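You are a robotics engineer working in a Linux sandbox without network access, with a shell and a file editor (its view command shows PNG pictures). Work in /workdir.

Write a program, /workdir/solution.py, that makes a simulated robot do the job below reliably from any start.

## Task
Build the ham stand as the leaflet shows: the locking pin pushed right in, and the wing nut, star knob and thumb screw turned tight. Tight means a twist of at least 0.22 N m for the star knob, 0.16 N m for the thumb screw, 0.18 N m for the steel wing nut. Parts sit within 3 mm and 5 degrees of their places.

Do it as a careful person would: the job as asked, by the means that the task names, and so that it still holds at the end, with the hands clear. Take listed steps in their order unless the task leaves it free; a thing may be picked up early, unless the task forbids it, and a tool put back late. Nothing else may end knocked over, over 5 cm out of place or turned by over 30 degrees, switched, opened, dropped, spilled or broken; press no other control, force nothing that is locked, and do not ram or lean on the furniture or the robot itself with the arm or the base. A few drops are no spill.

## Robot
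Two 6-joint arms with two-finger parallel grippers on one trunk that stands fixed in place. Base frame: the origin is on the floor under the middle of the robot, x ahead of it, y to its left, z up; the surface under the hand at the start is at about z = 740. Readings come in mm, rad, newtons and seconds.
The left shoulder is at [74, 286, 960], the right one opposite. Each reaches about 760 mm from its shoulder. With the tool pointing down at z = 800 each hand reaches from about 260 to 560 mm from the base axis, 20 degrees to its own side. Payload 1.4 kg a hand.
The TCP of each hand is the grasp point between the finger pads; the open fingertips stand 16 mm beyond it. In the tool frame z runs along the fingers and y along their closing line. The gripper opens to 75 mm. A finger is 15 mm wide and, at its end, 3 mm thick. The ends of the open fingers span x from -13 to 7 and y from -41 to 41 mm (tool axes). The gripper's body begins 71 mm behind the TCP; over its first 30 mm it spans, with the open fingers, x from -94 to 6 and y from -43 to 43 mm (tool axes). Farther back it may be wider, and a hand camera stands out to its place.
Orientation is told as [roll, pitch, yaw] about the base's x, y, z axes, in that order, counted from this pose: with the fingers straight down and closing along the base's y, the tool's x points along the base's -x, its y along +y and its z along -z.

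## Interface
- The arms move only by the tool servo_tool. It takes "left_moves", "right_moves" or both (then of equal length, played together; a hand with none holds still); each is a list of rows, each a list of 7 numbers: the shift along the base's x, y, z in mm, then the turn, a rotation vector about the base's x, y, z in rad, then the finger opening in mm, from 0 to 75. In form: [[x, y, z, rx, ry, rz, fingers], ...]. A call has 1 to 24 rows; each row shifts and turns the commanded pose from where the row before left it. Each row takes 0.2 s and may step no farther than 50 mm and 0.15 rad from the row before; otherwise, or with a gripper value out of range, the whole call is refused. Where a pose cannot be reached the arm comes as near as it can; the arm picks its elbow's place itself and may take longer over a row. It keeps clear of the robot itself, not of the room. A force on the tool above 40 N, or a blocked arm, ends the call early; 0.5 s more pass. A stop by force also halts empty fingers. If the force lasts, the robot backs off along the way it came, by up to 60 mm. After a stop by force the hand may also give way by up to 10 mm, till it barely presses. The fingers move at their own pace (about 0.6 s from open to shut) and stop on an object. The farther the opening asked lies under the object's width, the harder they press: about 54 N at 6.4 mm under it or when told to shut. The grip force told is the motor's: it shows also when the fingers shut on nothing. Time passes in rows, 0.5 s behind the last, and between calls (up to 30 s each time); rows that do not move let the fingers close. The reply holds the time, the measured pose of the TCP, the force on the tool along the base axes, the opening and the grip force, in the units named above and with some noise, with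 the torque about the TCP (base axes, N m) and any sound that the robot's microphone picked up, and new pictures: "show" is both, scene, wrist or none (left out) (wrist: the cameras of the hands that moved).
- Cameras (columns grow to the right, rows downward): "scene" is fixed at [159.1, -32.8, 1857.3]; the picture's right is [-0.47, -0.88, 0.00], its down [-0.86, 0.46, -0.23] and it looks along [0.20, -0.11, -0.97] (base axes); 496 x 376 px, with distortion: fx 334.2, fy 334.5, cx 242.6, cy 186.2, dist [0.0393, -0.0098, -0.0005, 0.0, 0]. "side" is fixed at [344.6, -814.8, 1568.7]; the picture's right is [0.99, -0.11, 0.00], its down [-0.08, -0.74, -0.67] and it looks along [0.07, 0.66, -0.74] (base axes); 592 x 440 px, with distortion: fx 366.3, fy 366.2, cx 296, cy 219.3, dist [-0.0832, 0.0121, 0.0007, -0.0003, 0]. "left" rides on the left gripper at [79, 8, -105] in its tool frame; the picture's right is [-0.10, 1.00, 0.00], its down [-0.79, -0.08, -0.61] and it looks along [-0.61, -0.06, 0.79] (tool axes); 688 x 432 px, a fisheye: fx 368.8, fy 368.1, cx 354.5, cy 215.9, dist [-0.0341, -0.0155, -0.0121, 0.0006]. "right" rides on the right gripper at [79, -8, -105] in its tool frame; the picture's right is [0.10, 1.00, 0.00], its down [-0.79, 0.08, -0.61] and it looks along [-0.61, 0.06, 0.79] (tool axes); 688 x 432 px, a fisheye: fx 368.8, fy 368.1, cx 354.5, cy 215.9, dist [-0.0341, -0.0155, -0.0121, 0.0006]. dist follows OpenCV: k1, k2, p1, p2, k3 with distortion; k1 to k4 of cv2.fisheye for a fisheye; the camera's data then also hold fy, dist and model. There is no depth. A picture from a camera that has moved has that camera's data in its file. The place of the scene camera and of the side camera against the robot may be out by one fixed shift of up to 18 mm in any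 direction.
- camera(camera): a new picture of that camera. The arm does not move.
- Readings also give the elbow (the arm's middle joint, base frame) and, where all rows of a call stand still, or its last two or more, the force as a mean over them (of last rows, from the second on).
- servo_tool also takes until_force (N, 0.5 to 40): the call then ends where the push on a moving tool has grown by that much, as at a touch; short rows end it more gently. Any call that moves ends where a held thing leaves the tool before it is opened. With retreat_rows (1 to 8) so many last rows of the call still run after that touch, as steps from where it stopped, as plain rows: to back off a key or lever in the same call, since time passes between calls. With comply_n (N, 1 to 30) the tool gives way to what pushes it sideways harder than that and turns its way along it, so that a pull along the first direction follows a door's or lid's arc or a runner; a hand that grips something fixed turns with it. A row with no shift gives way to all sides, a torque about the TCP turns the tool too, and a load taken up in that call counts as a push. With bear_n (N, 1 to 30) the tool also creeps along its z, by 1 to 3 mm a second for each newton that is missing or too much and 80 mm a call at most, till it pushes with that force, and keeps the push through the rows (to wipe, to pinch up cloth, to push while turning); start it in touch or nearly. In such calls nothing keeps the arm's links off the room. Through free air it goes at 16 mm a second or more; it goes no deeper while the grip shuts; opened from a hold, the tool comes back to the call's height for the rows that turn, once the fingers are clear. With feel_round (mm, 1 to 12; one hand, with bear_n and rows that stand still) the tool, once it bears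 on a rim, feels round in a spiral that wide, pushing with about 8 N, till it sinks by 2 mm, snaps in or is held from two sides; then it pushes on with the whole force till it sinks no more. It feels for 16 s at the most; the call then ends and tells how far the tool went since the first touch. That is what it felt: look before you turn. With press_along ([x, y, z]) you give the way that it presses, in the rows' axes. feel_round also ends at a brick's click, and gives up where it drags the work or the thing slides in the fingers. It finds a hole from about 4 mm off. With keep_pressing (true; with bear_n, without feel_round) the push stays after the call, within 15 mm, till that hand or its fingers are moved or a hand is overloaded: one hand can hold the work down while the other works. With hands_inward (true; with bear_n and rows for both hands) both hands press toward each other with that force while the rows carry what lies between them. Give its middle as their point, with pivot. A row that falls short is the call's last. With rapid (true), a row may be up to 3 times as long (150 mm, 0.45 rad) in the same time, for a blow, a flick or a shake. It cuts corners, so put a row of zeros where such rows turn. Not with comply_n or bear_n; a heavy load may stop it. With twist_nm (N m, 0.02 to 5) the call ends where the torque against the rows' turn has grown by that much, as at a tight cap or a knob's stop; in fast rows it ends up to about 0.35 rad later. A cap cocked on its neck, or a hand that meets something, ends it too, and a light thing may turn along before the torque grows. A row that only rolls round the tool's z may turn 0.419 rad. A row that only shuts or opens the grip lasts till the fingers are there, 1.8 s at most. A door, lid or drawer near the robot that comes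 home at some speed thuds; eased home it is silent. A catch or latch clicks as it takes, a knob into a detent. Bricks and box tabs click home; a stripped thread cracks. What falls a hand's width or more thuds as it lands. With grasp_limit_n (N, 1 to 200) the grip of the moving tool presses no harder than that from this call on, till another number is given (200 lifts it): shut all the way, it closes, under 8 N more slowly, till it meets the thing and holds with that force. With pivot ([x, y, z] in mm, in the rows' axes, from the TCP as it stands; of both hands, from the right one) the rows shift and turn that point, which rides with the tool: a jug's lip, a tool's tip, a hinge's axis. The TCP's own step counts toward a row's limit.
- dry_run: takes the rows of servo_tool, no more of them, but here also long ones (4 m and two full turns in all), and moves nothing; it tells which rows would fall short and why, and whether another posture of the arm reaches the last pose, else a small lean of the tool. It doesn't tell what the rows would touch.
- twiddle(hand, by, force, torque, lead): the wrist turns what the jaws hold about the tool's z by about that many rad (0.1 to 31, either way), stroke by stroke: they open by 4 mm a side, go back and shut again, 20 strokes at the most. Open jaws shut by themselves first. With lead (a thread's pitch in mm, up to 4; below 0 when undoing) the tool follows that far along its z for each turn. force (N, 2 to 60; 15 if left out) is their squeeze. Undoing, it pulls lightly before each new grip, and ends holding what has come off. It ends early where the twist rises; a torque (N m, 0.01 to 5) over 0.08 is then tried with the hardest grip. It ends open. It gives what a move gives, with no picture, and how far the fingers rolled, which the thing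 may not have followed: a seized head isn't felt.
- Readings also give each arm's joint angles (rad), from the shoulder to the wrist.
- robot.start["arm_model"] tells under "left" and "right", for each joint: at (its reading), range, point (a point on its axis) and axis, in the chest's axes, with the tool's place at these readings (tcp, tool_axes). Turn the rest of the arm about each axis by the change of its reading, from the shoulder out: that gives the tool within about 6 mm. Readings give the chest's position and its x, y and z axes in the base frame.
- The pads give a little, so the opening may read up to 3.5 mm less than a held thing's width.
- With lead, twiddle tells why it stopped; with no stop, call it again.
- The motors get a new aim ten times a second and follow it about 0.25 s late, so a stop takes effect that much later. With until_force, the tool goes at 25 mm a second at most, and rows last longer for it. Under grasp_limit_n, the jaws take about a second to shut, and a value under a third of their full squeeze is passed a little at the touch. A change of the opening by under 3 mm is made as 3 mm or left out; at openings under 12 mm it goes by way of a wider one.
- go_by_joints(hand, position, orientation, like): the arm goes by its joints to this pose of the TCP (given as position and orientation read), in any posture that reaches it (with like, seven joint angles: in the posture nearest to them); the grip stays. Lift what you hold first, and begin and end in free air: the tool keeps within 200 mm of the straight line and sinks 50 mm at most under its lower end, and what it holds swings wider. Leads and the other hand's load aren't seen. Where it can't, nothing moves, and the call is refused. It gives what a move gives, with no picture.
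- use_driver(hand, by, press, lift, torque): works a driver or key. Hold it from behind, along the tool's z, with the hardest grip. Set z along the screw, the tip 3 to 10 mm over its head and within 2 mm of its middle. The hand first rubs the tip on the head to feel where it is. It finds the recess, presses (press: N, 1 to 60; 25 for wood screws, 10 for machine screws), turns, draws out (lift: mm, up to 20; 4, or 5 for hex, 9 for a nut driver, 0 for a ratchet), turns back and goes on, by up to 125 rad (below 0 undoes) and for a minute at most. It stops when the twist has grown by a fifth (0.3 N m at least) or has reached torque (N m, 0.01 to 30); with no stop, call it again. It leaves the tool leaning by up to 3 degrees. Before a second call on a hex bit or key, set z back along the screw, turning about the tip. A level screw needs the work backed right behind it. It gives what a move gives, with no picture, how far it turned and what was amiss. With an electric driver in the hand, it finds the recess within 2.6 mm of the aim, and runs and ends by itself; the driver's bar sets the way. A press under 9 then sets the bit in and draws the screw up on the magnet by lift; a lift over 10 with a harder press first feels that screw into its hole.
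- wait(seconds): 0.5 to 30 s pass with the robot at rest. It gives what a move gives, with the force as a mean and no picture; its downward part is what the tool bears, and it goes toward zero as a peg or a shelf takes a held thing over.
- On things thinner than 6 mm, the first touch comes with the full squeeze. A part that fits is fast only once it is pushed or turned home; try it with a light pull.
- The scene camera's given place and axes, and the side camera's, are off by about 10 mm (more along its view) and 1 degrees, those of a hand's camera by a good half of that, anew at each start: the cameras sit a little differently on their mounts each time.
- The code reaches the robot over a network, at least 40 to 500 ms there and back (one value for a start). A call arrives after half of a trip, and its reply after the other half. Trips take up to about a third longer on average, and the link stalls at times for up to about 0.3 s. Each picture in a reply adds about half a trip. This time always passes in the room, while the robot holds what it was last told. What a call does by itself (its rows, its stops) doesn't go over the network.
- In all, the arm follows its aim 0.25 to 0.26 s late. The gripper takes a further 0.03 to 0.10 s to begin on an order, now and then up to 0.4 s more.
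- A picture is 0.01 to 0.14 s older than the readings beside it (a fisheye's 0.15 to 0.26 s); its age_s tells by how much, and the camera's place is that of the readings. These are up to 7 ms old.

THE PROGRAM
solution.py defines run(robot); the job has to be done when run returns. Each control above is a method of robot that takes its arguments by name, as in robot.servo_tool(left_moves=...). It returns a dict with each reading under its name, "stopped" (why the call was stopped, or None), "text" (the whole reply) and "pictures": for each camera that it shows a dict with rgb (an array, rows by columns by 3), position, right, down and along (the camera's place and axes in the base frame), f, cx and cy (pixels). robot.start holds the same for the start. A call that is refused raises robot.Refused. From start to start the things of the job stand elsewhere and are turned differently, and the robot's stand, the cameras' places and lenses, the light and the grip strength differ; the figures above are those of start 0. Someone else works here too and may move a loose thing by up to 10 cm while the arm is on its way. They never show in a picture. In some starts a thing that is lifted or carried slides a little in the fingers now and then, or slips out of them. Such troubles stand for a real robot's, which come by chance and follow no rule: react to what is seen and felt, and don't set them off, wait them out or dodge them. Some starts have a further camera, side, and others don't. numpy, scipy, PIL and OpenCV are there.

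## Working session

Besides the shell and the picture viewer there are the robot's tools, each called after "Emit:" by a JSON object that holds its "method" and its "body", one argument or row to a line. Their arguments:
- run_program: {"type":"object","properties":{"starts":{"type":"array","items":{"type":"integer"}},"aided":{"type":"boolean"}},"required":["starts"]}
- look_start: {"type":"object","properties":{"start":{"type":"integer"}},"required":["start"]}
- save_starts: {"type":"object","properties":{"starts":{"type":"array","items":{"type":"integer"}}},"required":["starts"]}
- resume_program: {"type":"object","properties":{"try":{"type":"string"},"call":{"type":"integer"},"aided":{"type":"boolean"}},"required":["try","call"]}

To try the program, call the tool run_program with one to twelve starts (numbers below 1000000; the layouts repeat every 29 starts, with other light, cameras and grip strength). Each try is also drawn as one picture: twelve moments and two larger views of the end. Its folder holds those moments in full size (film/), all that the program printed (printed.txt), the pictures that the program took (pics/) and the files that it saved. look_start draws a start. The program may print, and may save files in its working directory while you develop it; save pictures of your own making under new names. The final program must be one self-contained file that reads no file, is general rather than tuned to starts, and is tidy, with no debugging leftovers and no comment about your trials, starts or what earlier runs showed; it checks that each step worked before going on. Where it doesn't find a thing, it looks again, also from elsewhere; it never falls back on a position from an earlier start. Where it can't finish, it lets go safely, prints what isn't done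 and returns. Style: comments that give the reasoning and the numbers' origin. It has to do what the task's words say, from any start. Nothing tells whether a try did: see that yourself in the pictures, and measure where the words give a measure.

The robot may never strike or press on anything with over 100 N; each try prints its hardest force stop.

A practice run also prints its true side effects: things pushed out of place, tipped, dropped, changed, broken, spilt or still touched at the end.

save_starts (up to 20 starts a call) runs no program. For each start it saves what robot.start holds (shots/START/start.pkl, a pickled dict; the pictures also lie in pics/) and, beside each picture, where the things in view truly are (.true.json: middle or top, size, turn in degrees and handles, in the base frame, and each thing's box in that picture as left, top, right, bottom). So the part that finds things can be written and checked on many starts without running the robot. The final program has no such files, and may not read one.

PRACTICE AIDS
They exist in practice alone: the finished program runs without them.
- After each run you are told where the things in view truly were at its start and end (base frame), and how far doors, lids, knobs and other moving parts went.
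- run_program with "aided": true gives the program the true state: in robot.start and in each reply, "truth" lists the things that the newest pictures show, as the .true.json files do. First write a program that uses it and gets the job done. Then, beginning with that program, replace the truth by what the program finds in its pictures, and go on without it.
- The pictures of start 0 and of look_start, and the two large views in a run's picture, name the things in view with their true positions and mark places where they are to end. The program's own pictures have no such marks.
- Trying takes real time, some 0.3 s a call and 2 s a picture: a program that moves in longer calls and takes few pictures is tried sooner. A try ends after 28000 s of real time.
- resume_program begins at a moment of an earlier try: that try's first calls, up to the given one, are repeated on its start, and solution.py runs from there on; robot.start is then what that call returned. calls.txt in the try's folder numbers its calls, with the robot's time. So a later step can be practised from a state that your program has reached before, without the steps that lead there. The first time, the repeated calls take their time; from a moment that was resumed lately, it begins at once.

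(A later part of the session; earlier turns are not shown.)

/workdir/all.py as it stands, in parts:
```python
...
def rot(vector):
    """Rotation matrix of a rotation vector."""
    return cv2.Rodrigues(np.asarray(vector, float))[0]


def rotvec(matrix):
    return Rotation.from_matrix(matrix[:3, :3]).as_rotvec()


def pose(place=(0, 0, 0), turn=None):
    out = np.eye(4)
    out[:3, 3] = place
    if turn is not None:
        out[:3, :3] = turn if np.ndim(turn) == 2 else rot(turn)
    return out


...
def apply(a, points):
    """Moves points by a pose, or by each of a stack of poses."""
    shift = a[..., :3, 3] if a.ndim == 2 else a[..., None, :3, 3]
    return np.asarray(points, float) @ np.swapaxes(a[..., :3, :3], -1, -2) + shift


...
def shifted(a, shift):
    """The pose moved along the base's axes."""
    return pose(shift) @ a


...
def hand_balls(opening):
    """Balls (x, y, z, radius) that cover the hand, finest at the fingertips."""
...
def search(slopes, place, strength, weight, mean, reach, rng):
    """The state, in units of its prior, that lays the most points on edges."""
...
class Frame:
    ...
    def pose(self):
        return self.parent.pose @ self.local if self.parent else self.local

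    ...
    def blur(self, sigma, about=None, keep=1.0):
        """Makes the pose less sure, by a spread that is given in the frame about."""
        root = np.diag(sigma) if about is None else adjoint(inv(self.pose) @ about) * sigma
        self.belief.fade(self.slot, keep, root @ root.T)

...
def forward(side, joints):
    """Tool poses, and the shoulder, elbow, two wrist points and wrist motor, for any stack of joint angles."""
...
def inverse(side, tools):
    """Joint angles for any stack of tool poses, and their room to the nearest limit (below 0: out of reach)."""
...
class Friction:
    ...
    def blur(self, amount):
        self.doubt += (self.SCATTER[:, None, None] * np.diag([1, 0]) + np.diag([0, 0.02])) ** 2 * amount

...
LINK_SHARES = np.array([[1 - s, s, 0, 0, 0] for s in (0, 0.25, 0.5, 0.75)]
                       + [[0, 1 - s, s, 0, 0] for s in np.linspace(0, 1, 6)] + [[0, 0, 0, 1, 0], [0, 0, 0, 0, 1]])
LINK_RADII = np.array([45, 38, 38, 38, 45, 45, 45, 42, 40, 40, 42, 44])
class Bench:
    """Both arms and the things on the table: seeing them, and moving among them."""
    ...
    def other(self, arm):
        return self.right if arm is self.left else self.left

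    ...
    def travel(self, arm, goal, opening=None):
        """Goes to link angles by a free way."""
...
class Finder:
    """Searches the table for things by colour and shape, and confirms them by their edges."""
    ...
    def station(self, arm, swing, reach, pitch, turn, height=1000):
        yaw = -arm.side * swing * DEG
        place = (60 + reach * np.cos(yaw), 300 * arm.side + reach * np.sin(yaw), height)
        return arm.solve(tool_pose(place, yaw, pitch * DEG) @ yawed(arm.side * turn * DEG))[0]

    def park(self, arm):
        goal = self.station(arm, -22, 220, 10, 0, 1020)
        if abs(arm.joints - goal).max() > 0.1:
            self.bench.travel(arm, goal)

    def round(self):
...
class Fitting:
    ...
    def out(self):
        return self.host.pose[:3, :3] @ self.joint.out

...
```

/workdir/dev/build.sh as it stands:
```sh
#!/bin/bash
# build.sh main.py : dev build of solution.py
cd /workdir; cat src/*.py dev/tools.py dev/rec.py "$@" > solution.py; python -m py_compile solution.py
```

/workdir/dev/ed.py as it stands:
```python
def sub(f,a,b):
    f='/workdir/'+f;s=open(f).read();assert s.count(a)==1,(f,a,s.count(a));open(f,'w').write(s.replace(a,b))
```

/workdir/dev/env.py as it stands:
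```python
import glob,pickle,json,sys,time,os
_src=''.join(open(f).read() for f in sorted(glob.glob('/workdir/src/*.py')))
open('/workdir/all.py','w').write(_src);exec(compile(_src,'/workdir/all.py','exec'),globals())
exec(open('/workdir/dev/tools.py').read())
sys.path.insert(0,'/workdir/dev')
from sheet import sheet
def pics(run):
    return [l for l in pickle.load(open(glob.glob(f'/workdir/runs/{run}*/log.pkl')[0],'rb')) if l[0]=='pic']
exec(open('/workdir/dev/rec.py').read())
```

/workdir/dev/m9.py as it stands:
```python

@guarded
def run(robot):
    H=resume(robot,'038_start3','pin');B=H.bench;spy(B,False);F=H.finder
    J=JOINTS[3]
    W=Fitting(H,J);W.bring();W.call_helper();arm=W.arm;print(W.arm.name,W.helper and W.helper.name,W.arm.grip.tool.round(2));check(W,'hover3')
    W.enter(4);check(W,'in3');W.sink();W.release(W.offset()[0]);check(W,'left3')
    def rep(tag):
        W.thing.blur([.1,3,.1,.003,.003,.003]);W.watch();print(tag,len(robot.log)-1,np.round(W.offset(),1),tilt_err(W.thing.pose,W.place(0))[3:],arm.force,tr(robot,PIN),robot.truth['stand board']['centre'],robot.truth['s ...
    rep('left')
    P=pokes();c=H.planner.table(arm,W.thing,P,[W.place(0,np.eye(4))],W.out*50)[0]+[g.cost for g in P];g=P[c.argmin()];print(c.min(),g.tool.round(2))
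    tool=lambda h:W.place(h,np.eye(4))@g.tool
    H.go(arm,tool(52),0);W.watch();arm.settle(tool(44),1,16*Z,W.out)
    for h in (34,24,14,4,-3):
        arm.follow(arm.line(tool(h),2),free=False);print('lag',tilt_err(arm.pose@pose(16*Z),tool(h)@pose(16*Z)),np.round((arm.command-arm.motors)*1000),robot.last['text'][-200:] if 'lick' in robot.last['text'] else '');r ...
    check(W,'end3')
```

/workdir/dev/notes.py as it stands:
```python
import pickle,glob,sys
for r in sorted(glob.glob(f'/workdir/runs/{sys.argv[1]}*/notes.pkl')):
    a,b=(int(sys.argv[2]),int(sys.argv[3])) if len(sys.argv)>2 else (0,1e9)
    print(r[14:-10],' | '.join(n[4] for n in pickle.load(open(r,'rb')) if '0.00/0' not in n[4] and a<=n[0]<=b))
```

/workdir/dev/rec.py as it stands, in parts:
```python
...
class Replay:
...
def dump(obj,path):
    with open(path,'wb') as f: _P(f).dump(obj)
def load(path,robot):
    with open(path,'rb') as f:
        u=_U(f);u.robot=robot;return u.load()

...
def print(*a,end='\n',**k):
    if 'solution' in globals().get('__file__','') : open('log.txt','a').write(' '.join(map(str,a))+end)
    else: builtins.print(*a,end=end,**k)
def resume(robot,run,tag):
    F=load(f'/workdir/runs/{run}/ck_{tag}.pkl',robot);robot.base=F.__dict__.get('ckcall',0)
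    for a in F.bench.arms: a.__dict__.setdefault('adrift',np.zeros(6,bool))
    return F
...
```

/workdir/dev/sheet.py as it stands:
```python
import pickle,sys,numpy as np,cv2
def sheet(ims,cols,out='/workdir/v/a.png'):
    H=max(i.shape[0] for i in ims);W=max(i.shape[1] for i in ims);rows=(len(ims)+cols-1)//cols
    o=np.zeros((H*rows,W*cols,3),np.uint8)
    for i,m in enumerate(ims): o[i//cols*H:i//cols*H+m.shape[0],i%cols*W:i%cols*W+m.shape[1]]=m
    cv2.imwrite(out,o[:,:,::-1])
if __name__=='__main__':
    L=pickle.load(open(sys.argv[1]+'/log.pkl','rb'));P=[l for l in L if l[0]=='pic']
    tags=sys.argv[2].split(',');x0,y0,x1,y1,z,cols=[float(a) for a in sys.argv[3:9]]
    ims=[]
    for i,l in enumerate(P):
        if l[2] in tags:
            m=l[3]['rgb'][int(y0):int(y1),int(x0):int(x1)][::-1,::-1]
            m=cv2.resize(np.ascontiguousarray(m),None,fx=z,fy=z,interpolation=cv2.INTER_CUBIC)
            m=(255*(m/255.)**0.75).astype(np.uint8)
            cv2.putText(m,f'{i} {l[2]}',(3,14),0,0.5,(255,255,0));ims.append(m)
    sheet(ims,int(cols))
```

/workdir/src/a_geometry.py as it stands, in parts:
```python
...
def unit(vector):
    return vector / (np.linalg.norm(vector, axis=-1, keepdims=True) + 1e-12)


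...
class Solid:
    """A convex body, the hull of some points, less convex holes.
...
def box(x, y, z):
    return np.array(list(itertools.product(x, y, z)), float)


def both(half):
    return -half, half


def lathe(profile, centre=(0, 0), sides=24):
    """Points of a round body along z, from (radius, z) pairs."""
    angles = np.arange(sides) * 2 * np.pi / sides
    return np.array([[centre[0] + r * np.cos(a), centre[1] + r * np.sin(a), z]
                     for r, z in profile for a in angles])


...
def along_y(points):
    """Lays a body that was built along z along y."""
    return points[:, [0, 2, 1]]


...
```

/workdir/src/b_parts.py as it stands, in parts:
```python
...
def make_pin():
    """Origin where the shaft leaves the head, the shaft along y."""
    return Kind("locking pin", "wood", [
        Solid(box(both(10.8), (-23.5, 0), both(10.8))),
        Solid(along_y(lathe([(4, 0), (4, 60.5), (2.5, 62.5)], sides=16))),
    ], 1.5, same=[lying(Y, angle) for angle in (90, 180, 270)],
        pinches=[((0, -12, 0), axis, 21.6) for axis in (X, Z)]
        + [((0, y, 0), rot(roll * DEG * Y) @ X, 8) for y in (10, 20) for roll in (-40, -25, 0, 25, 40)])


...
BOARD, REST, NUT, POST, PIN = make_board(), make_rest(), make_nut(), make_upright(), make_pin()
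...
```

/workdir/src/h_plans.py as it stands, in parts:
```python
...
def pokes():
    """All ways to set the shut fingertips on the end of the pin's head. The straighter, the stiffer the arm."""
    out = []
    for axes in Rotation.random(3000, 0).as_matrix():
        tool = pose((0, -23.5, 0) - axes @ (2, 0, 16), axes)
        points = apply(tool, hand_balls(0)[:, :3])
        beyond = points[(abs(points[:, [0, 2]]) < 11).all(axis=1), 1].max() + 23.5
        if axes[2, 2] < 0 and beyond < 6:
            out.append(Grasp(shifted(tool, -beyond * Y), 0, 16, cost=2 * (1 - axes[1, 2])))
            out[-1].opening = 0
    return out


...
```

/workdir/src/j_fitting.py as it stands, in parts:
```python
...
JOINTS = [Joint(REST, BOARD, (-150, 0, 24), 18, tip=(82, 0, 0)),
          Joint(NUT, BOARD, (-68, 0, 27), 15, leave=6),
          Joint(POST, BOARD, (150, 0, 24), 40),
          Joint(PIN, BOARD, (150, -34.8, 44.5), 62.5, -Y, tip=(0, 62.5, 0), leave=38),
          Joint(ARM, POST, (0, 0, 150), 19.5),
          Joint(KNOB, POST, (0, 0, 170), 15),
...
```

View /workdir/v/a.png

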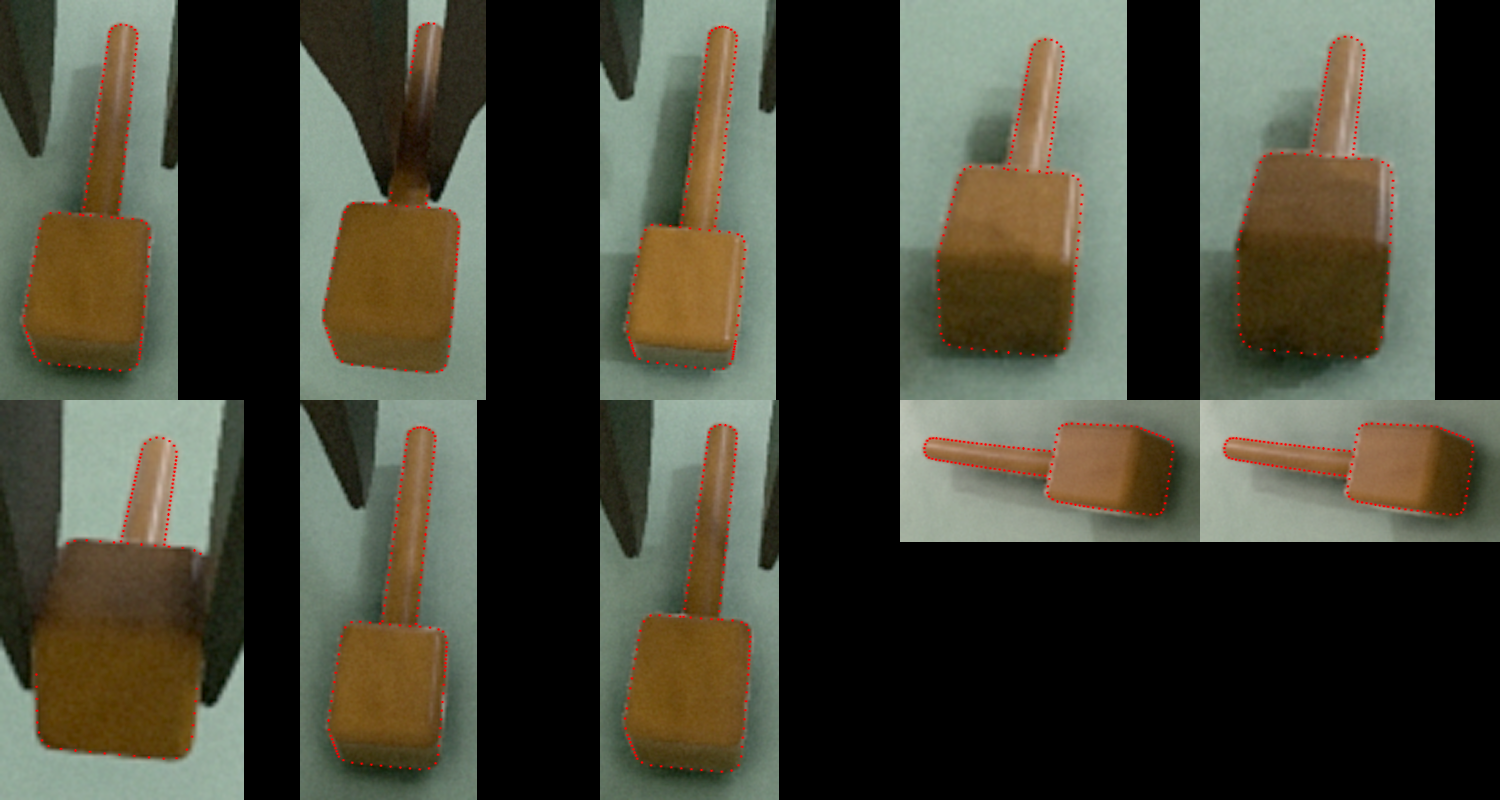

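```bash
cd /workdir; python - <<'E'
import sys;sys.path.insert(0,'dev')
from ed import sub
sub('src/a_geometry.py','''def both(half):''','''def rounded(corners, radius):
    """Points of a box, given by its corners, with rounded edges."""
    ways = unit(box((0, 1), (0, 1), (0, 1))[1:])
    return np.vstack([corner + np.sign(corner - corners.mean(axis=0)) * radius * (ways - 1) for corner in corners])


def both(half):''')
sub('src/b_parts.py','''        Solid(box(both(10.8), (-23.5, 0), both(10.8))),
        Solid(along_y(lathe([(4, 0), (4, 60.5), (2.5, 62.5)], sides=16))),''','''        Solid(rounded(box(both(10.6), (-25.7, 0), both(10.6)), 2.5), smooth=True),
        Solid(along_y(lathe([(3.7, 0), (3.7, 58.8), (2.2, 60.3)], sides=16)), smooth=True),''')
sub('src/b_parts.py','''[((0, -12, 0), axis, 21.6) for axis in (X, Z)]''','''[((0, -13, 0), axis, 21.6) for axis in (X, Z)]''')
sub('src/b_parts.py','''@ X, 8) for y''','''@ X, 7.6) for y''')
sub('src/j_fitting.py','62.5, -Y, tip=(0, 62.5, 0), leave=38','60.3, -Y, tip=(0, 60.3, 0), leave=37')
sub('src/h_plans.py','(0, -23.5, 0)','(0, -25.7, 0)')
sub('src/h_plans.py','.max() + 23.5','.max() + 25.7')
sub('dev/m9.py',"    J=JOINTS[3]\n","    J=JOINTS[3];B.things[PIN].blur([1,2,.1,.001,.001,.01])\n")
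E
dev/build.sh dev/m9.py
```

```text
(no output)
```

Emit:
{"method": "resume_program", "body": {
  "try": "038_start3",
  "call": 580,
  "aided": true
}}

```text
start 3: the program ran to its end; ended at 1295 s after 37 calls; force stops 0; side effects: none; picture: runs/042_start3/film.png
truly, at the start (base frame, mm): stand board middle [419.0, -87.0, 772.0], turned -89.0 degrees; spiked rest middle [297.0, 373.0, 765.0], turned 109.0 degrees; upright middle [517.0, 404.0, 832.0], turned -123.0 degrees; locking pin middle [293.0, -328.0, 751.0], turned 163.0 degrees; wooden arm middle [585.0, -402.0, 750.0], turned -101.0 degrees; hoof ring middle [442.0, 259.0, 818.0], turned -91.0 degrees; steel wing nut middle [295.0, -99.0, 747.0], turned -139.0 degrees; star knob middle [456.0, -363.0, 751.0], turned 128.0 degrees; thumb screw middle [547.0, 155.0, 748.0], turned 176.0 degrees; pine holder middle [442.0, 264.0, 762.0], turned -91.0 degrees; leaflet middle [722.0, -101.0, 873.0], turned -88.0 degrees
truly, at the end (base frame, mm): stand board middle [418.0, -87.0, 772.0], turned -89.0 degrees; spiked rest middle [417.0, 29.0, 789.0], turned -89.0 degrees; upright middle [420.0, -237.0, 856.0], turned 90.0 degrees; locking pin middle [252.0, -39.0, 753.0], turned 31.0 degrees; wooden arm middle [585.0, -402.0, 750.0], turned -101.0 degrees; hoof ring middle [442.0, 259.0, 818.0], turned -91.0 degrees; steel wing nut middle [417.0, -19.0, 778.0], turned 36.0 degrees; star knob middle [456.0, -363.0, 751.0], turned 128.0 degrees; thumb screw middle [547.0, 155.0, 748.0], turned 176.0 degrees; pine holder middle [442.0, 264.0, 762.0], turned -91.0 degrees; leaflet middle [722.0, -101.0, 873.0], turned -88.0 degrees
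EXC <run_path>.Trouble: the locking pin is not where it was
```

```bash
cd /workdir; cat runs/042*/log.txt
```

```text
close_on:1736 < take:1744 < fetch:1788 < bring:1860 < run:2103 < run:2094 Trouble('the locking pin is not where it was')
calls 38 pics 0 real 45 robot 37 clock 1294.7
```

```bash
cd /workdir/dev; python notes.py 042; python - <<'E'
import pickle
l=pickle.load(open('../runs/042_start3/rec.pkl','rb'));print([i for i,c in enumerate(l) if c[2]['pictures']])
E
python show.py 042 full $(python notes.py 042 | grep -o 'r[0-9]*: pin' | tr -dc '0-9\n' | uniq | tail -4)
```

```text
042_start3 r3:oard 0.65/62/3 d2.6/0.4 | r3: pin 0.70/93/2 d2.5/0.3 | r6:oard 0.65/57/2 d1.6/0.2 | r6: pin 0.76/101/4 d0.8/0.7 | r11: pin 0.85/77/1 d0.8/0.8 | r11:oard 0.70/70/6 d3.1/0.4 | r15: pin 0.69/76/4 d1.2/0.5 | r15:oard 0.76/137/9 d3.5/0.6 | r15:rest 0.56/216/4 d0.5/0.2 | r28:oard 0.78/140/1 d1.3/0.2 | r28:rest 0.61/272/3 d0.1/0.2 | r28: nut 0.28/25/0 d0.0/0.0 | r28: pin 0.50/80/6 d7.2/2.9 | r32:oard 0.78/200/8 d3.0/0.6 | r32:rest 0.57/194/4 d0.4/0.0 | r32: nut 0.32/38/1 d0.1/0.1 | r32: pin 0.64/56/4 d1.0/0.6 | r37:oard 0.71/182/3 d1.2/0.3 | r37:rest 0.65/190/7 d0.6/0.1 | r37: nut 0.31/33/1 d0.2/0.2 | r37: pin 0.16/67/1 d0.2/0.2
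[0, 3, 6, 11, 15, 28, 32, 37]
```

View /workdir/v/a.png

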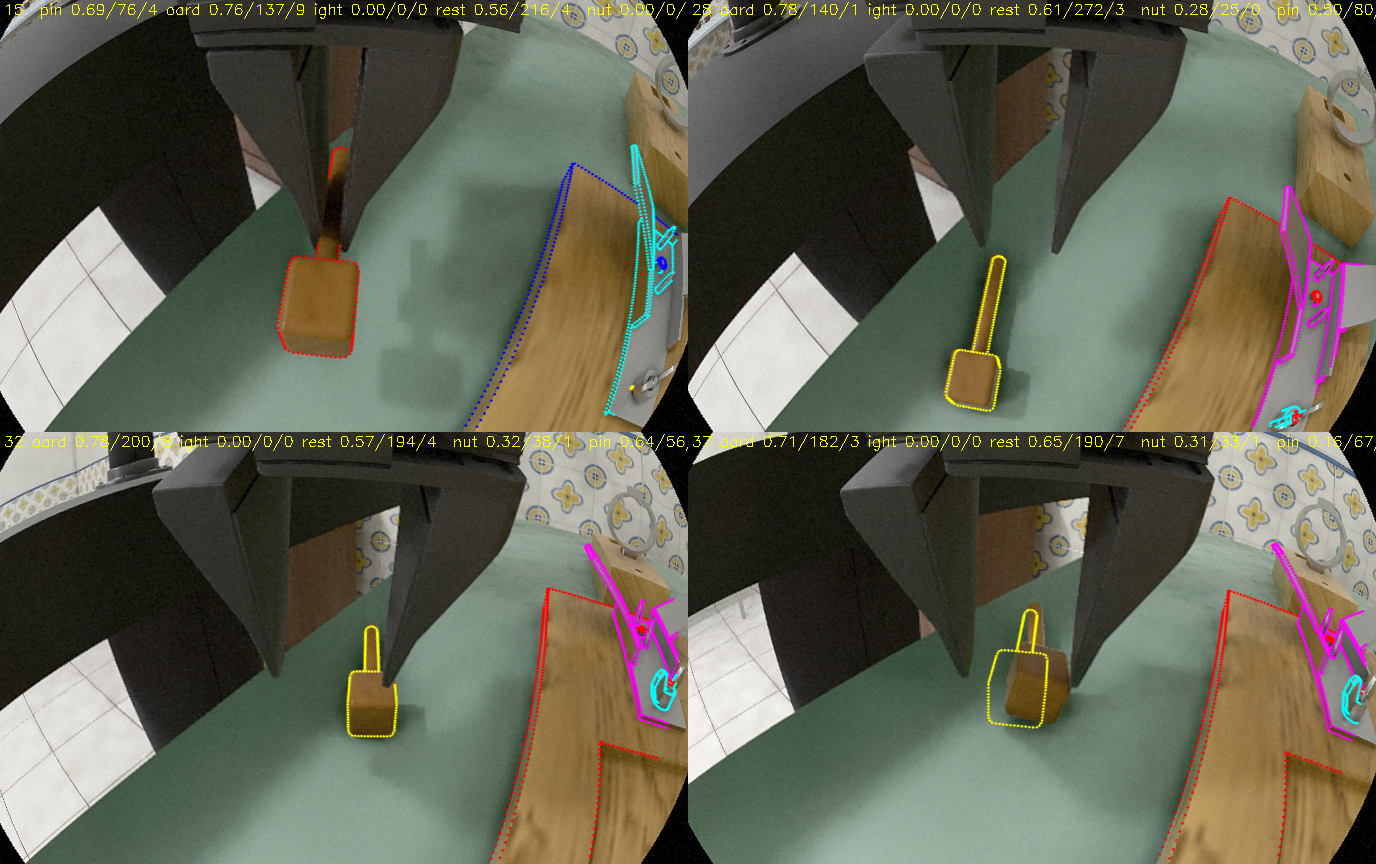

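```bash
cd /workdir/dev; python - <<'E'
import pickle,numpy as np
np.set_printoptions(precision=1,suppress=True,linewidth=200)
l=pickle.load(open('../runs/042_start3/rec.pkl','rb'))
for i,c in enumerate(l):
    if i>=15:
        r=c[2];m=np.array(c[1].get('right_moves',[[0]*7]));t=[t for t in r.get('truth',[]) if t['name']=='locking pin']
        print(i,len(m),m[:,:3].sum(0),m[-1,6],r['right_position'],r['right_orientation'],r['right_opening'],r['right_ft_force'],t and (t[0]['centre'],t[0]['yaw'],t[0]['tilt']))
E
```

```text
15 2 [-1.6 -5.8  4.8] 0.0 [251.5, -36.4, 804.7] [0.012, -0.01, 2.128] 6.5 [1.0, 0.8, -0.7] ([253.0, -43.0, 792.0], 31.0, 1)
16 7 [-15.    1.5 -46.6] 0.0 [247.0, -36.0, 793.4] [0.019, -0.01, 2.124] 6.5 [0.6, -0.4, 1.0] ([249.0, -44.0, 782.0], 30.0, 1)
17 6 [-2.6  2.8 -6.7] 0.0 [241.7, -41.3, 789.3] [0.049, 0.004, 2.117] 6.5 [-0.1, -3.5, 0.2] ([244.0, -49.0, 777.0], 30.0, 2)
18 6 [ 1.8 -0.4 -4.8] 0.0 [241.5, -40.0, 785.4] [0.059, -0.007, 2.11] 6.5 [-1.5, -2.1, 0.1] ([242.0, -47.0, 773.0], 30.0, 2)
19 5 [ 3.6 -1.6 -4.3] 0.0 [243.5, -38.1, 781.4] [0.054, -0.007, 2.108] 6.5 [-1.5, -0.9, 1.3] ([244.0, -45.0, 770.0], 30.0, 2)
20 4 [-1.7  1.6 -4. ] 0.0 [243.2, -39.1, 776.7] [0.054, 0.014, 2.105] 6.5 [-0.8, -1.6, 1.2] ([245.0, -47.0, 765.0], 29.0, 3)
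21 4 [-0.7  2.9 -4.5] 0.0 [241.9, -37.9, 772.5] [0.068, 0.0, 2.124] 6.5 [-1.7, -2.0, -0.1] ([243.0, -46.0, 761.0], 30.0, 3)
22 4 [ 1.9 -0.3 -1.6] 0.0 [244.4, -35.4, 771.5] [0.052, -0.007, 2.107] 6.5 [0.6, -1.4, -0.1] ([245.0, -42.0, 760.0], 30.0, 2)
23 3 [ 2.2  1.1 -2. ] 0.0 [245.5, -33.9, 770.1] [0.047, -0.01, 2.106] 6.5 [-1.0, -1.3, 0.3] ([246.0, -41.0, 758.0], 30.0, 2)
24 9 [ -6.3  -6.5 -13.3] 0.0 [244.5, -33.5, 764.5] [0.028, -0.012, 2.106] 6.5 [-0.2, 0.0, 0.8] ([246.0, -41.0, 753.0], 29.0, 1)
25 1 [ 6.5  8.3 21.1] 0.0 [245.5, -36.1, 768.8] [0.046, -0.005, 2.101] 6.5 [-0.4, 0.1, -0.9] ([246.0, -43.0, 756.0], 29.0, 2)
26 2 [0. 0. 0.] 24.0 [245.6, -35.8, 770.8] [0.047, -0.004, 2.101] 23.7 [0.2, 0.5, -1.2] ([249.0, -43.0, 751.0], 27.0, 0)
27 11 [12.3  8.8 60.1] 24.0 [257.2, -25.9, 827.3] [0.037, -0.012, 2.098] 23.7 [-0.8, -0.3, -1.5] ([249.0, -43.0, 751.0], 27.0, 0)
28 2 [-3.2  1.4 -5.7] 24.0 [259.4, -20.6, 834.0] [0.03, -0.016, 2.1] 23.7 [-1.5, -2.1, -0.5] ([249.0, -43.0, 751.0], 27.0, 0)
29 10 [ 18.7 -59.5 -14.4] 38.0 [274.8, -81.2, 815.4] [0.014, -0.393, 2.061] 37.7 [0.8, 1.9, -0.3] ([249.0, -43.0, 751.0], 27.0, 0)
30 1 [-3.2 -2.4  0.1] 38.0 [273.8, -81.1, 819.4] [0.033, -0.391, 2.057] 37.7 [-1.2, -0.5, 0.6] ([249.0, -43.0, 751.0], 27.0, 0)
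31 6 [-12.3 -13.1 -25.8] 38.0 [264.6, -91.8, 799.7] [0.058, -0.36, 2.039] 37.7 [0.0, 0.3, 1.6] ([249.0, -43.0, 751.0], 27.0, 0)
32 2 [ 2.4  1.6 11.1] 38.0 [261.6, -96.1, 800.6] [0.082, -0.354, 2.028] 37.7 [-0.4, -1.4, -1.4] ([249.0, -43.0, 751.0], 27.0, 0)
33 6 [-12.4   7.8 -28.7] 38.0 [256.5, -84.9, 781.1] [0.042, -0.366, 2.053] 37.7 [0.5, -0.2, 0.1] ([249.0, -43.0, 751.0], 27.0, 0)
34 4 [13.2  9.7  0.8] 38.0 [263.8, -78.3, 779.9] [0.003, -0.377, 2.063] 37.7 [-0.7, -1.0, 0.4] ([251.0, -41.0, 751.0], 30.0, 0)
35 3 [ 2.2  1.4 -1. ] 38.0 [265.4, -76.9, 779.5] [-0.005, -0.378, 2.067] 37.7 [-1.8, -1.4, 1.9] ([251.0, -40.0, 752.0], 31.0, 3)
36 3 [ 0.8  0.8 -0.4] 38.0 [267.5, -74.5, 779.0] [-0.019, -0.382, 2.072] 37.7 [-1.2, -1.0, 1.8] ([252.0, -39.0, 753.0], 31.0, 12)
37 2 [0.5 1.2 8.1] 38.0 [267.8, -74.1, 779.4] [-0.021, -0.382, 2.074] 37.7 [-0.1, -1.1, -0.8] ([252.0, -39.0, 753.0], 31.0, 13)
```

```bash
cd /workdir/dev; python - <<'E'
from env import *
l=pickle.load(open('../runs/042_start3/rec.pkl','rb'))
print(l[16][2]['text'])
R=Replay('042_start3');H=resume(R,'038_start3','pin');B=H.bench;a=B.right
C=forward(-1,a.command)[0]
for i,c in enumerate(l[1:],1):
    r=c[2]
    for m in c[1].get('right_moves',[]): C=pose(C[:3,3]+m[:3],rot(m[3:6])@C[:3,:3])
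    q=np.delete(r['right_joint angles'],2);print(i,len(c[1].get('right_moves',[])),round(r['clock']-l[i-1][2]['clock'],1),q,np.round((inverse(-1,C)[0]-q)*1000),[x for x in r['text'].splitlines() if ':' not in x[:22]][:1])
E
```

```text
clock: 1261.4
left_position: [254.7, 382.5, 1023.2]
left_orientation: [-0.014, -0.124, 0.4]
left_ft_force: [0.8, 0.6, -0.1]
left_torque: [0.07, 0.0, 0.0]
left_opening: 0.0
left_gripper_force: 40.2
left_joint angles: [-0.41, -0.161, 0.0, 1.787, 1.393, 1.555, -0.01]
left_elbow: [40.0, 290.9, 1221.0]
right_position: [247.0, -36.0, 793.4]
right_orientation: [0.019, -0.01, 2.124]
right_ft_force: [0.6, -0.4, 1.0]
right_torque: [-0.02, 0.02, 0.07]
right_opening: 6.5
right_gripper_force: 54.9
right_joint angles: [1.063, 0.506, 0.0, 1.976, 0.672, 1.553, -1.061]
right_elbow: [131.9, -170.9, 1190.9]
right hand out of reach, approached as far as the arm can: row 3 (row 3: the arm would meet the robot's body; short by 5.0 mm and 0.0 rad)
right joints allow a turn about the tool's z of: [3.316, 0.0]
chest position: [0.1, -0.0, 960.1]
chest axes: [[1.0, 0.0, 0.0], [0.0, 1.0, 0.0], [0.0, 0.0, 1.0]]
1 24 10.9 [-0.288  0.26   2.271  0.686  1.274  0.45 ] [  1. -28.  33. -25.  21.  23.] ["right joints allow a turn about the tool's z of: [1.571, -2.793]"]
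2 17 4.0 [-0.288  0.11   2.525  0.494  1.614  1.587] [ -2. -23.  29. -18.   5. -14.] ["right joints allow a turn about the tool's z of: [0.349, -4.014]"]
3 2 1.0 [-0.283  0.11   2.525  0.496  1.613  1.588] [  2. -14.  18.  -4.  -4. -25.] ["right joints allow a turn about the tool's z of: [0.349, -4.014]"]
4 5 1.9 [-0.295  0.197  2.525  0.396  1.602  1.55 ] [ -6.  12.  18. -22. -16. -34.] ["right joints allow a turn about the tool's z of: [0.349, -3.84]"]
5 3 1.2 [-0.29   0.211  2.525  0.398  1.613  1.571] [ -1.   8.  18.  -7.   1. -17.] ["right joints allow a turn about the tool's z of: [0.349, -3.84]"]
6 2 1.0 [-0.29   0.209  2.525  0.401  1.611  1.571] [  4.  -4.  17.  -7.  -5. -25.] ["right joints allow a turn about the tool's z of: [0.349, -3.84]"]
7 5 1.8 [-0.304  0.29   2.525  0.323  1.592  1.543] [-10.  15.  18. -20. -18. -41.] ["right joints allow a turn about the tool's z of: [0.349, -3.84]"]
8 3 1.2 [-0.309  0.295  2.525  0.323  1.592  1.538] [ -7.  12.  18.  -5.  -8. -37.] ["right joints allow a turn about the tool's z of: [0.349, -3.84]"]
9 2 1.2 [-0.309  0.295  2.525  0.323  1.592  1.534] [ -7.  12.  18.  -5.  -8. -33.] ["right joints allow a turn about the tool's z of: [0.349, -3.84]"]
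10 10 2.6 [-0.307  0.127  2.466  0.564  1.592  1.534] [ -1. -24.   7.  -0.  -8. -28.] ["right joints allow a turn about the tool's z of: [0.349, -3.84]"]
11 2 1.0 [-0.307  0.129  2.466  0.564  1.592  1.536] [  1. -10.  19. -15.  -7. -29.] ["right joints allow a turn about the tool's z of: [0.349, -3.84]"]
12 24 5.9 [0.14  0.002 2.375 0.731 1.538 0.644] [ 29.   4.  -1. -13.  10. -28.] ["right joints allow a turn about the tool's z of: [1.396, -2.967]"]
13 24 5.4 [ 0.796  0.346  2.079  0.714  1.552 -0.576] [ 29.  16.  -8. -19.  13. -24.] ["right joints allow a turn about the tool's z of: [2.793, -1.396]"]
14 11 2.8 [ 1.056  0.482  1.958  0.705  1.557 -1.073] [ 30.  21.  -7. -19.  15. -10.] ["right joints allow a turn about the tool's z of: [3.316, -0.175]"]
15 2 1.0 [ 1.054  0.482  1.958  0.707  1.557 -1.073] [22. -3.  7. -6.  5. -1.] ["right joints allow a turn about the tool's z of: [3.316, -0.349]"]
16 7 1.4 [ 1.063  0.506  1.976  0.672  1.553 -1.061] [  41.   86.   39. -118.  -15.   28.] ["right hand out of reach, approached as far as the arm can: row 3 (row 3: the arm would meet the robot's body; short by 5.0 mm and 0.0 rad)"]
17 6 1.7 [ 1.068  0.522  1.974  0.689  1.55  -1.049] [  42.  103.   19. -132.  -20.   33.] ["right hand out of reach, approached as far as the arm can: row 5 (row 5: the arm would meet the robot's body; short by 6.0 mm and 0.0 rad)"]
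18 6 1.8 [ 1.063  0.538  1.967  0.686  1.536 -1.047] [  35.  100.   25. -144.  -19.   31.] ["right joints allow a turn about the tool's z of: [3.316, 0.0]"]
19 5 1.6 [ 1.061  0.552  1.962  0.672  1.538 -1.047] [  32.  105.   23. -136.   -6.   34.] ["right joints allow a turn about the tool's z of: [3.316, 0.0]"]
20 4 1.5 [ 1.068  0.571  1.96   0.663  1.555 -1.037] [  45.  103.   21. -135.    2.   29.] ["right joints allow a turn about the tool's z of: [3.316, 0.0]"]
21 4 1.4 [ 1.066  0.581  1.958  0.66   1.538 -1.058] [  35.  104.   20. -142.  -19.   11.] ["right joints allow a turn about the tool's z of: [3.316, 0.0]"]
22 4 1.4 [ 1.063  0.585  1.958  0.642  1.538 -1.044] [  36.  106.   18. -135.   -8.   34.] ["right joints allow a turn about the tool's z of: [3.316, 0.0]"]
23 3 1.2 [ 1.063  0.588  1.958  0.63   1.539 -1.044] [  33.  108.   19. -136.   -8.   20.] ["right joints allow a turn about the tool's z of: [3.316, 0.0]"]
24 9 2.4 [ 1.068  0.588  1.984  0.586  1.546 -1.038] [  48.  125.   46. -168.    9.   31.] ["right joints allow a turn about the tool's z of: [3.316, 0.0]"]
25 1 0.8 [ 1.061  0.588  1.965  0.625  1.543 -1.038] [  40.   70.   37. -148.   -4.   21.] ["right joints allow a turn about the tool's z of: [3.316, 0.0]"]
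26 2 1.6 [ 1.063  0.585  1.96   0.635  1.545 -1.038] [  38.   73.   42. -158.   -6.   21.] ["right joints allow a turn about the tool's z of: [3.316, 0.0]"]
27 11 2.9 [ 1.047  0.492  1.836  0.84   1.543 -1.052] [  34.   38.   72. -156.   -6.   16.] ["right joints allow a turn about the tool's z of: [3.316, -0.873]"]
28 2 1.0 [ 1.049  0.494  1.803  0.864  1.543 -1.051] [  41.   70.   78. -160.   -8.   28.] ["right joints allow a turn about the tool's z of: [3.316, -0.873]"]
29 10 3.4 [ 0.721  0.295  2.168  0.6    1.185 -1.328] [  35.   62.  117. -237.  -12.   24.] ["right joints allow a turn about the tool's z of: [3.665, -0.698]"]
30 1 0.8 [ 0.721  0.295  2.147  0.637  1.183 -1.33 ] [  44.   88.   90. -196.    4.   39.] ["right joints allow a turn about the tool's z of: [3.491, -0.698]"]
31 6 1.9 [ 0.728  0.321  2.206  0.576  1.21  -1.314] [  51.  111.  107. -240.    9.   46.] ["right joints allow a turn about the tool's z of: [3.491, -0.698]"]
32 2 1.0 [ 0.724  0.321  2.204  0.604  1.208 -1.316] [  47.   86.   80. -205.   -1.   36.] ["right joints allow a turn about the tool's z of: [3.491, -0.698]"]
33 6 2.1 [ 0.763  0.356  2.257  0.464  1.208 -1.285] [  56.  126.   91. -246.   -2.   50.] ["right joints allow a turn about the tool's z of: [3.491, -0.524]"]
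34 4 1.4 [ 0.761  0.365  2.257  0.419  1.208 -1.283] [  48.  127.   72. -239.   -2.   50.] ["right joints allow a turn about the tool's z of: [3.491, -0.698]"]
35 3 1.2 [ 0.761  0.367  2.257  0.41   1.208 -1.283] [  46.  129.   72. -242.   -2.   37.] ["right joints allow a turn about the tool's z of: [3.491, -0.698]"]
36 3 1.2 [ 0.763  0.368  2.257  0.396  1.208 -1.283] [  45.  130.   71. -234.   -2.   37.] ["right joints allow a turn about the tool's z of: [3.491, -0.698]"]
37 2 1.0 [ 0.763  0.367  2.255  0.394  1.208 -1.283] [  46.  101.   74. -210.   -2.   37.] ["right joints allow a turn about the tool's z of: [3.491, -0.698]"]
```

```bash
cd /workdir/dev; python - <<'E'
import pickle,glob,re,collections
C=collections.Counter()
for f in sorted(glob.glob('../runs/0[234]*/rec.pkl')):
    l=pickle.load(open(f,'rb'))
    for i,c in enumerate(l):
        for x in c[2]['text'].splitlines():
            if ':' not in x[:22] and 'joints allow' not in x:
                C[re.sub(r'[\d.]+','#',x)[:170]]+=1
                if 'reach' in x and f[8:11]>'025': print(f[8:-8],i,end='; ')
print()
for k,v in C.most_common(25): print(v,k)
print(l[16][2].keys())
E
cat > m10.py <<'E'

@guarded
def run(robot):
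    B=Bench(robot);rng=np.random.default_rng(1);out=[]
    F=Finder(B)
    for arm in B.arms[::-1]:
        F.park(B.other(arm));B.travel(arm,F.station(arm,25,330,10,0),30);C=forward(arm.side,arm.command)[0];n=0
        while n<250:
            R=Rotation.random(1,rng).as_matrix()[0]
            if R[2,2]>-.3: continue
            T=pose((330,rng.uniform(-450,450),rng.uniform(750,900)),R);Ts=[shifted(T,-10*k*X) for k in range(23)]
            j,room=inverse(arm.side,np.array(Ts));m=int(np.argmax(np.r_[room<.03,True]))
            if m<8: continue
            hi=pose((380,arm.side*100,950),R)
            if inverse(arm.side,hi)[1]<.03: continue
            P=[C,hi]+Ts[:m];rows=[[*(b[:3,3]-a[:3,3]),*rotvec(b[:3,:3]@a[:3,:3].T),30] for a,b in zip(P,P[1:])]
            try: r=robot.dry_run(**{arm.name+'_moves':np.array(rows).tolist()})
            except robot.Refused as e: print(e);continue
            out.append((arm.side,P,r['text']));n+=1
    pickle.dump(out,open('probe.pkl','wb'))
E
./build.sh dev/m10.py
```

```text
039_start3 78; 039_start3 79; 039_start3 80; 039_start3 81; 039_start3 86; 039_start3 87; 039_start3 88; 039_start3 89; 039_start3 92; 042_start3 16; 042_start3 17; 
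9 left hand out of reach, approached as far as the arm can: row # (row #: the arm would meet the robot's body; short by # mm and # rad)
2 right hand out of reach, approached as far as the arm can: row # (row #: the arm would meet the robot's body; short by # mm and # rad)
1 the left tool went since the first touch: [#, #, -#]
1 stopped in row # (left hand): it sank and bears again, or is held from two sides; the commanded pose is now the measured one
1 the right tool went since the first touch: [-#, #, -#]
1 stopped in row # (right hand): the force on the tool passed its limit at # N (the readings are from after the stop); the commanded pose is now the measured one
1 stopped in row # (right hand): the torque grew by the amount asked; the commanded pose is now the measured one
dict_keys(['stopped', 'text', 'clock', 'left_position', 'left_orientation', 'left_ft_force', 'left_torque', 'left_opening', 'left_gripper_force', 'left_joint angles', 'left_elbow', 'right_position', 'right_orientation', 'right_ft_force', 'right_torque', 'right_opening', 'right_gripper_force', 'right_joint angles', 'right_elbow', 'right hand out of reach, approached as far as the arm can', "right joints allow a turn about the tool's z of", 'chest position', 'chest axes', 'truth', 'pictures'])
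```

Emit:
{"method": "run_program", "body": {
  "starts": [3]
}}

```text
start 3: the program ran to its end; ended at 62 s after 504 calls; force stops 0; side effects: none; picture: runs/043_start3/film.png
truly, at the start (base frame, mm): stand board middle [419.0, -87.0, 772.0], turned -89.0 degrees; spiked rest middle [297.0, 373.0, 765.0], turned 109.0 degrees; upright middle [517.0, 404.0, 832.0], turned -123.0 degrees; locking pin middle [293.0, -328.0, 751.0], turned 163.0 degrees; wooden arm middle [585.0, -402.0, 750.0], turned -101.0 degrees; hoof ring middle [442.0, 259.0, 818.0], turned -91.0 degrees; steel wing nut middle [295.0, -99.0, 747.0], turned -139.0 degrees; star knob middle [456.0, -363.0, 751.0], turned 128.0 degrees; thumb screw middle [547.0, 155.0, 748.0], turned 176.0 degrees; pine holder middle [442.0, 264.0, 762.0], turned -91.0 degrees; leaflet middle [722.0, -101.0, 873.0], turned -88.0 degrees
truly, at the end (base frame, mm): stand board middle [419.0, -87.0, 772.0], turned -89.0 degrees; spiked rest middle [297.0, 373.0, 765.0], turned 109.0 degrees; upright middle [517.0, 404.0, 832.0], turned -123.0 degrees; locking pin middle [293.0, -328.0, 751.0], turned 163.0 degrees; wooden arm middle [585.0, -402.0, 750.0], turned -101.0 degrees; hoof ring middle [442.0, 259.0, 818.0], turned -91.0 degrees; steel wing nut middle [295.0, -99.0, 747.0], turned -139.0 degrees; star knob middle [456.0, -363.0, 751.0], turned 128.0 degrees; thumb screw middle [547.0, 155.0, 748.0], turned 176.0 degrees; pine holder middle [442.0, 264.0, 762.0], turned -91.0 degrees
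```

```bash
cd /workdir; cat runs/043*/log.txt | tail -5; python - <<'E'
import pickle
o=pickle.load(open('runs/043_start3/probe.pkl','rb'))
for s,P,t in o[:8]: print(len(P),t[:600].replace('\n',' | '),'\n')
E
```

```text
calls 505 pics 0 real 84 robot 79 clock None
25 right hand would fall short: row 10, 11, 12, 13, 14, 15, 16, 17, 18, 19, 20, 21, 22, 23, 24 (row 10: the arm would meet the robot's body; short by 8.0 mm and 0.0 rad; no clear posture reaches the last pose from here) 

25 right hand would fall short: row 19, 20, 21, 22, 23, 24 (row 19: the arm would meet the robot's body; short by 13.0 mm and 0.0 rad; no clear posture reaches the last pose from here) 

23 right hand would fall short: row 15, 16, 17, 18, 19, 20, 21, 22 (row 15: the arm would meet the robot's body; short by 4.0 mm and 0.0 rad; no clear posture reaches the last pose from here) 

25 right hand would fall short: row 17, 18, 19, 20, 21, 22, 23, 24 (row 17: the arm would meet the robot's body; short by 11.0 mm and 0.0 rad; no clear posture reaches the last pose from here) 

20 right hand would fall short: row 11, 12, 13, 14, 15, 16, 17, 18, 19 (row 11: the arm would meet the robot's body; short by 4.0 mm and 0.0 rad; no clear posture reaches the last pose from here) 

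13 right hand would fall short: row 3, 4, 5, 6, 7, 8, 9, 10, 11, 12 (row 3: the arm would meet the robot's body; short by 4.0 mm and 0.0 rad; no clear posture reaches the last pose from here; it does with the tool turned by [0.052, 0.524, 0.035] rad about the base axes) 

18 right hand would fall short: row 8, 9, 10, 11, 12, 13, 14, 15, 16, 17 (row 8: the arm would meet the robot's body; short by 11.0 mm and 0.0 rad; no clear posture reaches the last pose from here) 

17 every row is in reach 
```

```bash
cd /workdir/dev; cat > b1.py <<'E'
from env import *
import re
o=pickle.load(open('../runs/043_start3/probe.pkl','rb'));Bd=[];Fr=[]
import collections;C=collections.Counter()
for s,P,t in o:
    m=re.search(r'\(row (\d+): ([^;]*); short by ([\d.]+) mm',t)
    if m:
        k=int(m[1]);C[m[2]]+=1
        if k>2 and 'body' in m[2]: Bd.append((s,shifted(P[k],min(float(m[3]),10)*X),float(m[3])))
        k-=1
    else: k=len(P)-1
    if k>=2: Fr.append((s,P[k]))
print(C,len(Bd),len(Fr))
def spheres(s,T):
    j=inverse(s,T)[0];pts=forward(s,j)[1];b=hand_balls(30);L=LINK_SHARES@pts
    return np.vstack([apply(T,b[:,:3]),L[4:]]),np.r_[b[:,3],LINK_RADII[4:]+8],np.vstack([b[:,:3],np.c_[np.arange(8),np.zeros((8,2))+999]])
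def gap(s,T):
    c,r,b=spheres(s,T);g=np.minimum(np.maximum(c[:,0]-135,c[:,2]-900),np.maximum(c[:,0]-40,abs(c[:,1])-90))-r;i=g.argmin();return g[i],b[i],c[i]
if __name__=='__main__':
    G=[(*gap(s,T),s,T) for s,T,_ in Bd];G.sort(key=lambda e:-e[0])
    print(np.percentile([g[0] for g in G],[0,5,25,50,75,95,100]))
    for g,b,c,s,T in G[:200:6]: print(round(g),s,b.round(),c.round(),T[:3,3].round(),'slab dir in tool',(-T[0,:3]).round(2))
E
python b1.py
```

```text
Counter({"the arm would meet the robot's body": 431, 'the arm would meet the other arm': 5, 'joint 4 at its end (1 is at the shoulder)': 3}) 420 486
[-84.884 -39.782 -16.397   2.403  19.971  28.454  60.144]
60 -1 [  86.    8. -113.] [ 135. -311.  981.] [ 240. -353.  895.] slab dir in tool [ 0.95 -0.22 -0.22]
30 1 [  86.   -8. -113.] [128. 247. 951.] [240. 209. 872.] slab dir in tool [ 0.74 -0.55 -0.39]
29 -1 [  7.  35. -41.] [166.  90. 827.] [187. 129. 795.] slab dir in tool [0.16 0.94 0.31]
29 1 [  86.    8. -113.] [184. 246. 804.] [310. 312. 792.] slab dir in tool [ 0.65  0.49 -0.58]
28 -1 [-78. -28. -80.] [ 183. -215.  853.] [ 227. -111.  871.] slab dir in tool [-0.33 -0.94  0.1 ]
28 -1 [  86.   -8. -113.] [183.  19. 861.] [310.  -7. 802.] slab dir in tool [ 0.59 -0.5  -0.63]
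27 -1 [ 7. 17. 16.] [162. 114. 763.] [185. 111. 772.] slab dir in tool [0.24 0.91 0.33]
27 -1 [  0. -32. -57.] [ 172. -217.  866.] [ 190. -165.  830.] slab dir in tool [ 0.79 -0.61  0.02]
26 1 [  86.    8. -113.] [182. -27. 801.] [324. -31. 792.] slab dir in tool [ 0.66  0.03 -0.75]
26 1 [  86.    8. -113.] [182. 439. 844.] [320. 419. 816.] slab dir in tool [ 0.78  0.08 -0.63]
26 1 [  86.    8. -113.] [ 182. -112.  835.] [320. -79. 836.] slab dir in tool [ 0.54  0.28 -0.8 ]
25 -1 [  86.    8. -113.] [ 181. -250.  855.] [ 305. -214.  796.] slab dir in tool [ 0.88  0.24 -0.41]
24 1 [  6. 999. 999.] [209. -22. 933.] [234.  71. 791.] slab dir in tool [-0.25 -0.96 -0.08]
24 -1 [  86.   -8. -113.] [ 151. -392.  945.] [ 185. -343.  816.] slab dir in tool [ 0.62 -0.75  0.23]
23 -1 [  86.    8. -113.] [ 179. -180.  829.] [ 310. -152.  782.] slab dir in tool [ 0.73  0.36 -0.58]
22 -1 [  86.   -8. -113.] [ 178. -269.  859.] [ 270. -237.  755.] slab dir in tool [ 0.82 -0.55 -0.15]
21 -1 [  86.   -8. -113.] [ 177. -166.  861.] [260. -81. 782.] slab dir in tool [ 0.91 -0.41 -0.01]
20 1 [  86.   -8. -113.] [ 176. -104.  799.] [ 280. -198.  776.] slab dir in tool [ 0.97 -0.2  -0.17]
20 1 [  0.  32. -57.] [165. 182. 871.] [188. 121. 862.] slab dir in tool [0.43 0.9  0.1 ]
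18 -1 [  6. 999. 999.] [191. -93. 968.] [ 324. -130.  865.] slab dir in tool [ 0.4  -0.14 -0.91]
16 1 [  0. -32. -57.] [159.  60. 926.] [185.  39. 870.] slab dir in tool [ 0.09 -0.99  0.09]
15 -1 [  7.  35. -41.] [ 150. -242.  917.] [ 180. -249.  872.] slab dir in tool [0.57 0.82 0.06]
14 1 [  0.  32. -57.] [159. 300. 925.] [178. 259. 878.] slab dir in tool [0.8  0.61 0.  ]
13 1 [  86.   -8. -113.] [ 169. -181.  821.] [ 238. -305.  819.] slab dir in tool [ 0.58 -0.81 -0.11]
13 1 [  6. 999. 999.] [198. 319. 915.] [236. 212. 786.] slab dir in tool [-0.36 -0.92 -0.14]
12 1 [  86.    8. -113.] [168. 245. 867.] [284. 244. 784.] slab dir in tool [ 0.86  0.37 -0.34]
11 -1 [  5. 999. 999.] [ 194. -143.  957.] [324. -32. 782.] slab dir in tool [ 0.68  0.04 -0.73]
11 1 [  86.   -8. -113.] [167.  58. 808.] [209. -76. 831.] slab dir in tool [ 0.26 -0.96 -0.11]
10 -1 [  86.    8. -113.] [ 166. -173.  861.] [236. -61. 810.] slab dir in tool [ 0.61  0.78 -0.1 ]
9 1 [  5. 999. 999.] [185. -67. 957.] [ 207. -239.  787.] slab dir in tool [ 0.03 -1.   -0.02]
8 -1 [  0. -32. -57.] [153. -29. 919.] [178.  -1. 865.] slab dir in tool [ 0.88 -0.44 -0.19]
8 1 [-10.  28. -80.] [163. 392. 917.] [185. 333. 859.] slab dir in tool [0.23 0.97 0.03]
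7 1 [  3. 999. 999.] [189. -60. 957.] [294.  46. 785.] slab dir in tool [ 0.15 -0.78 -0.61]
6 -1 [  86.   -8. -113.] [ 133. -334.  926.] [ 256. -340.  855.] slab dir in tool [ 0.76 -0.45 -0.48]
```

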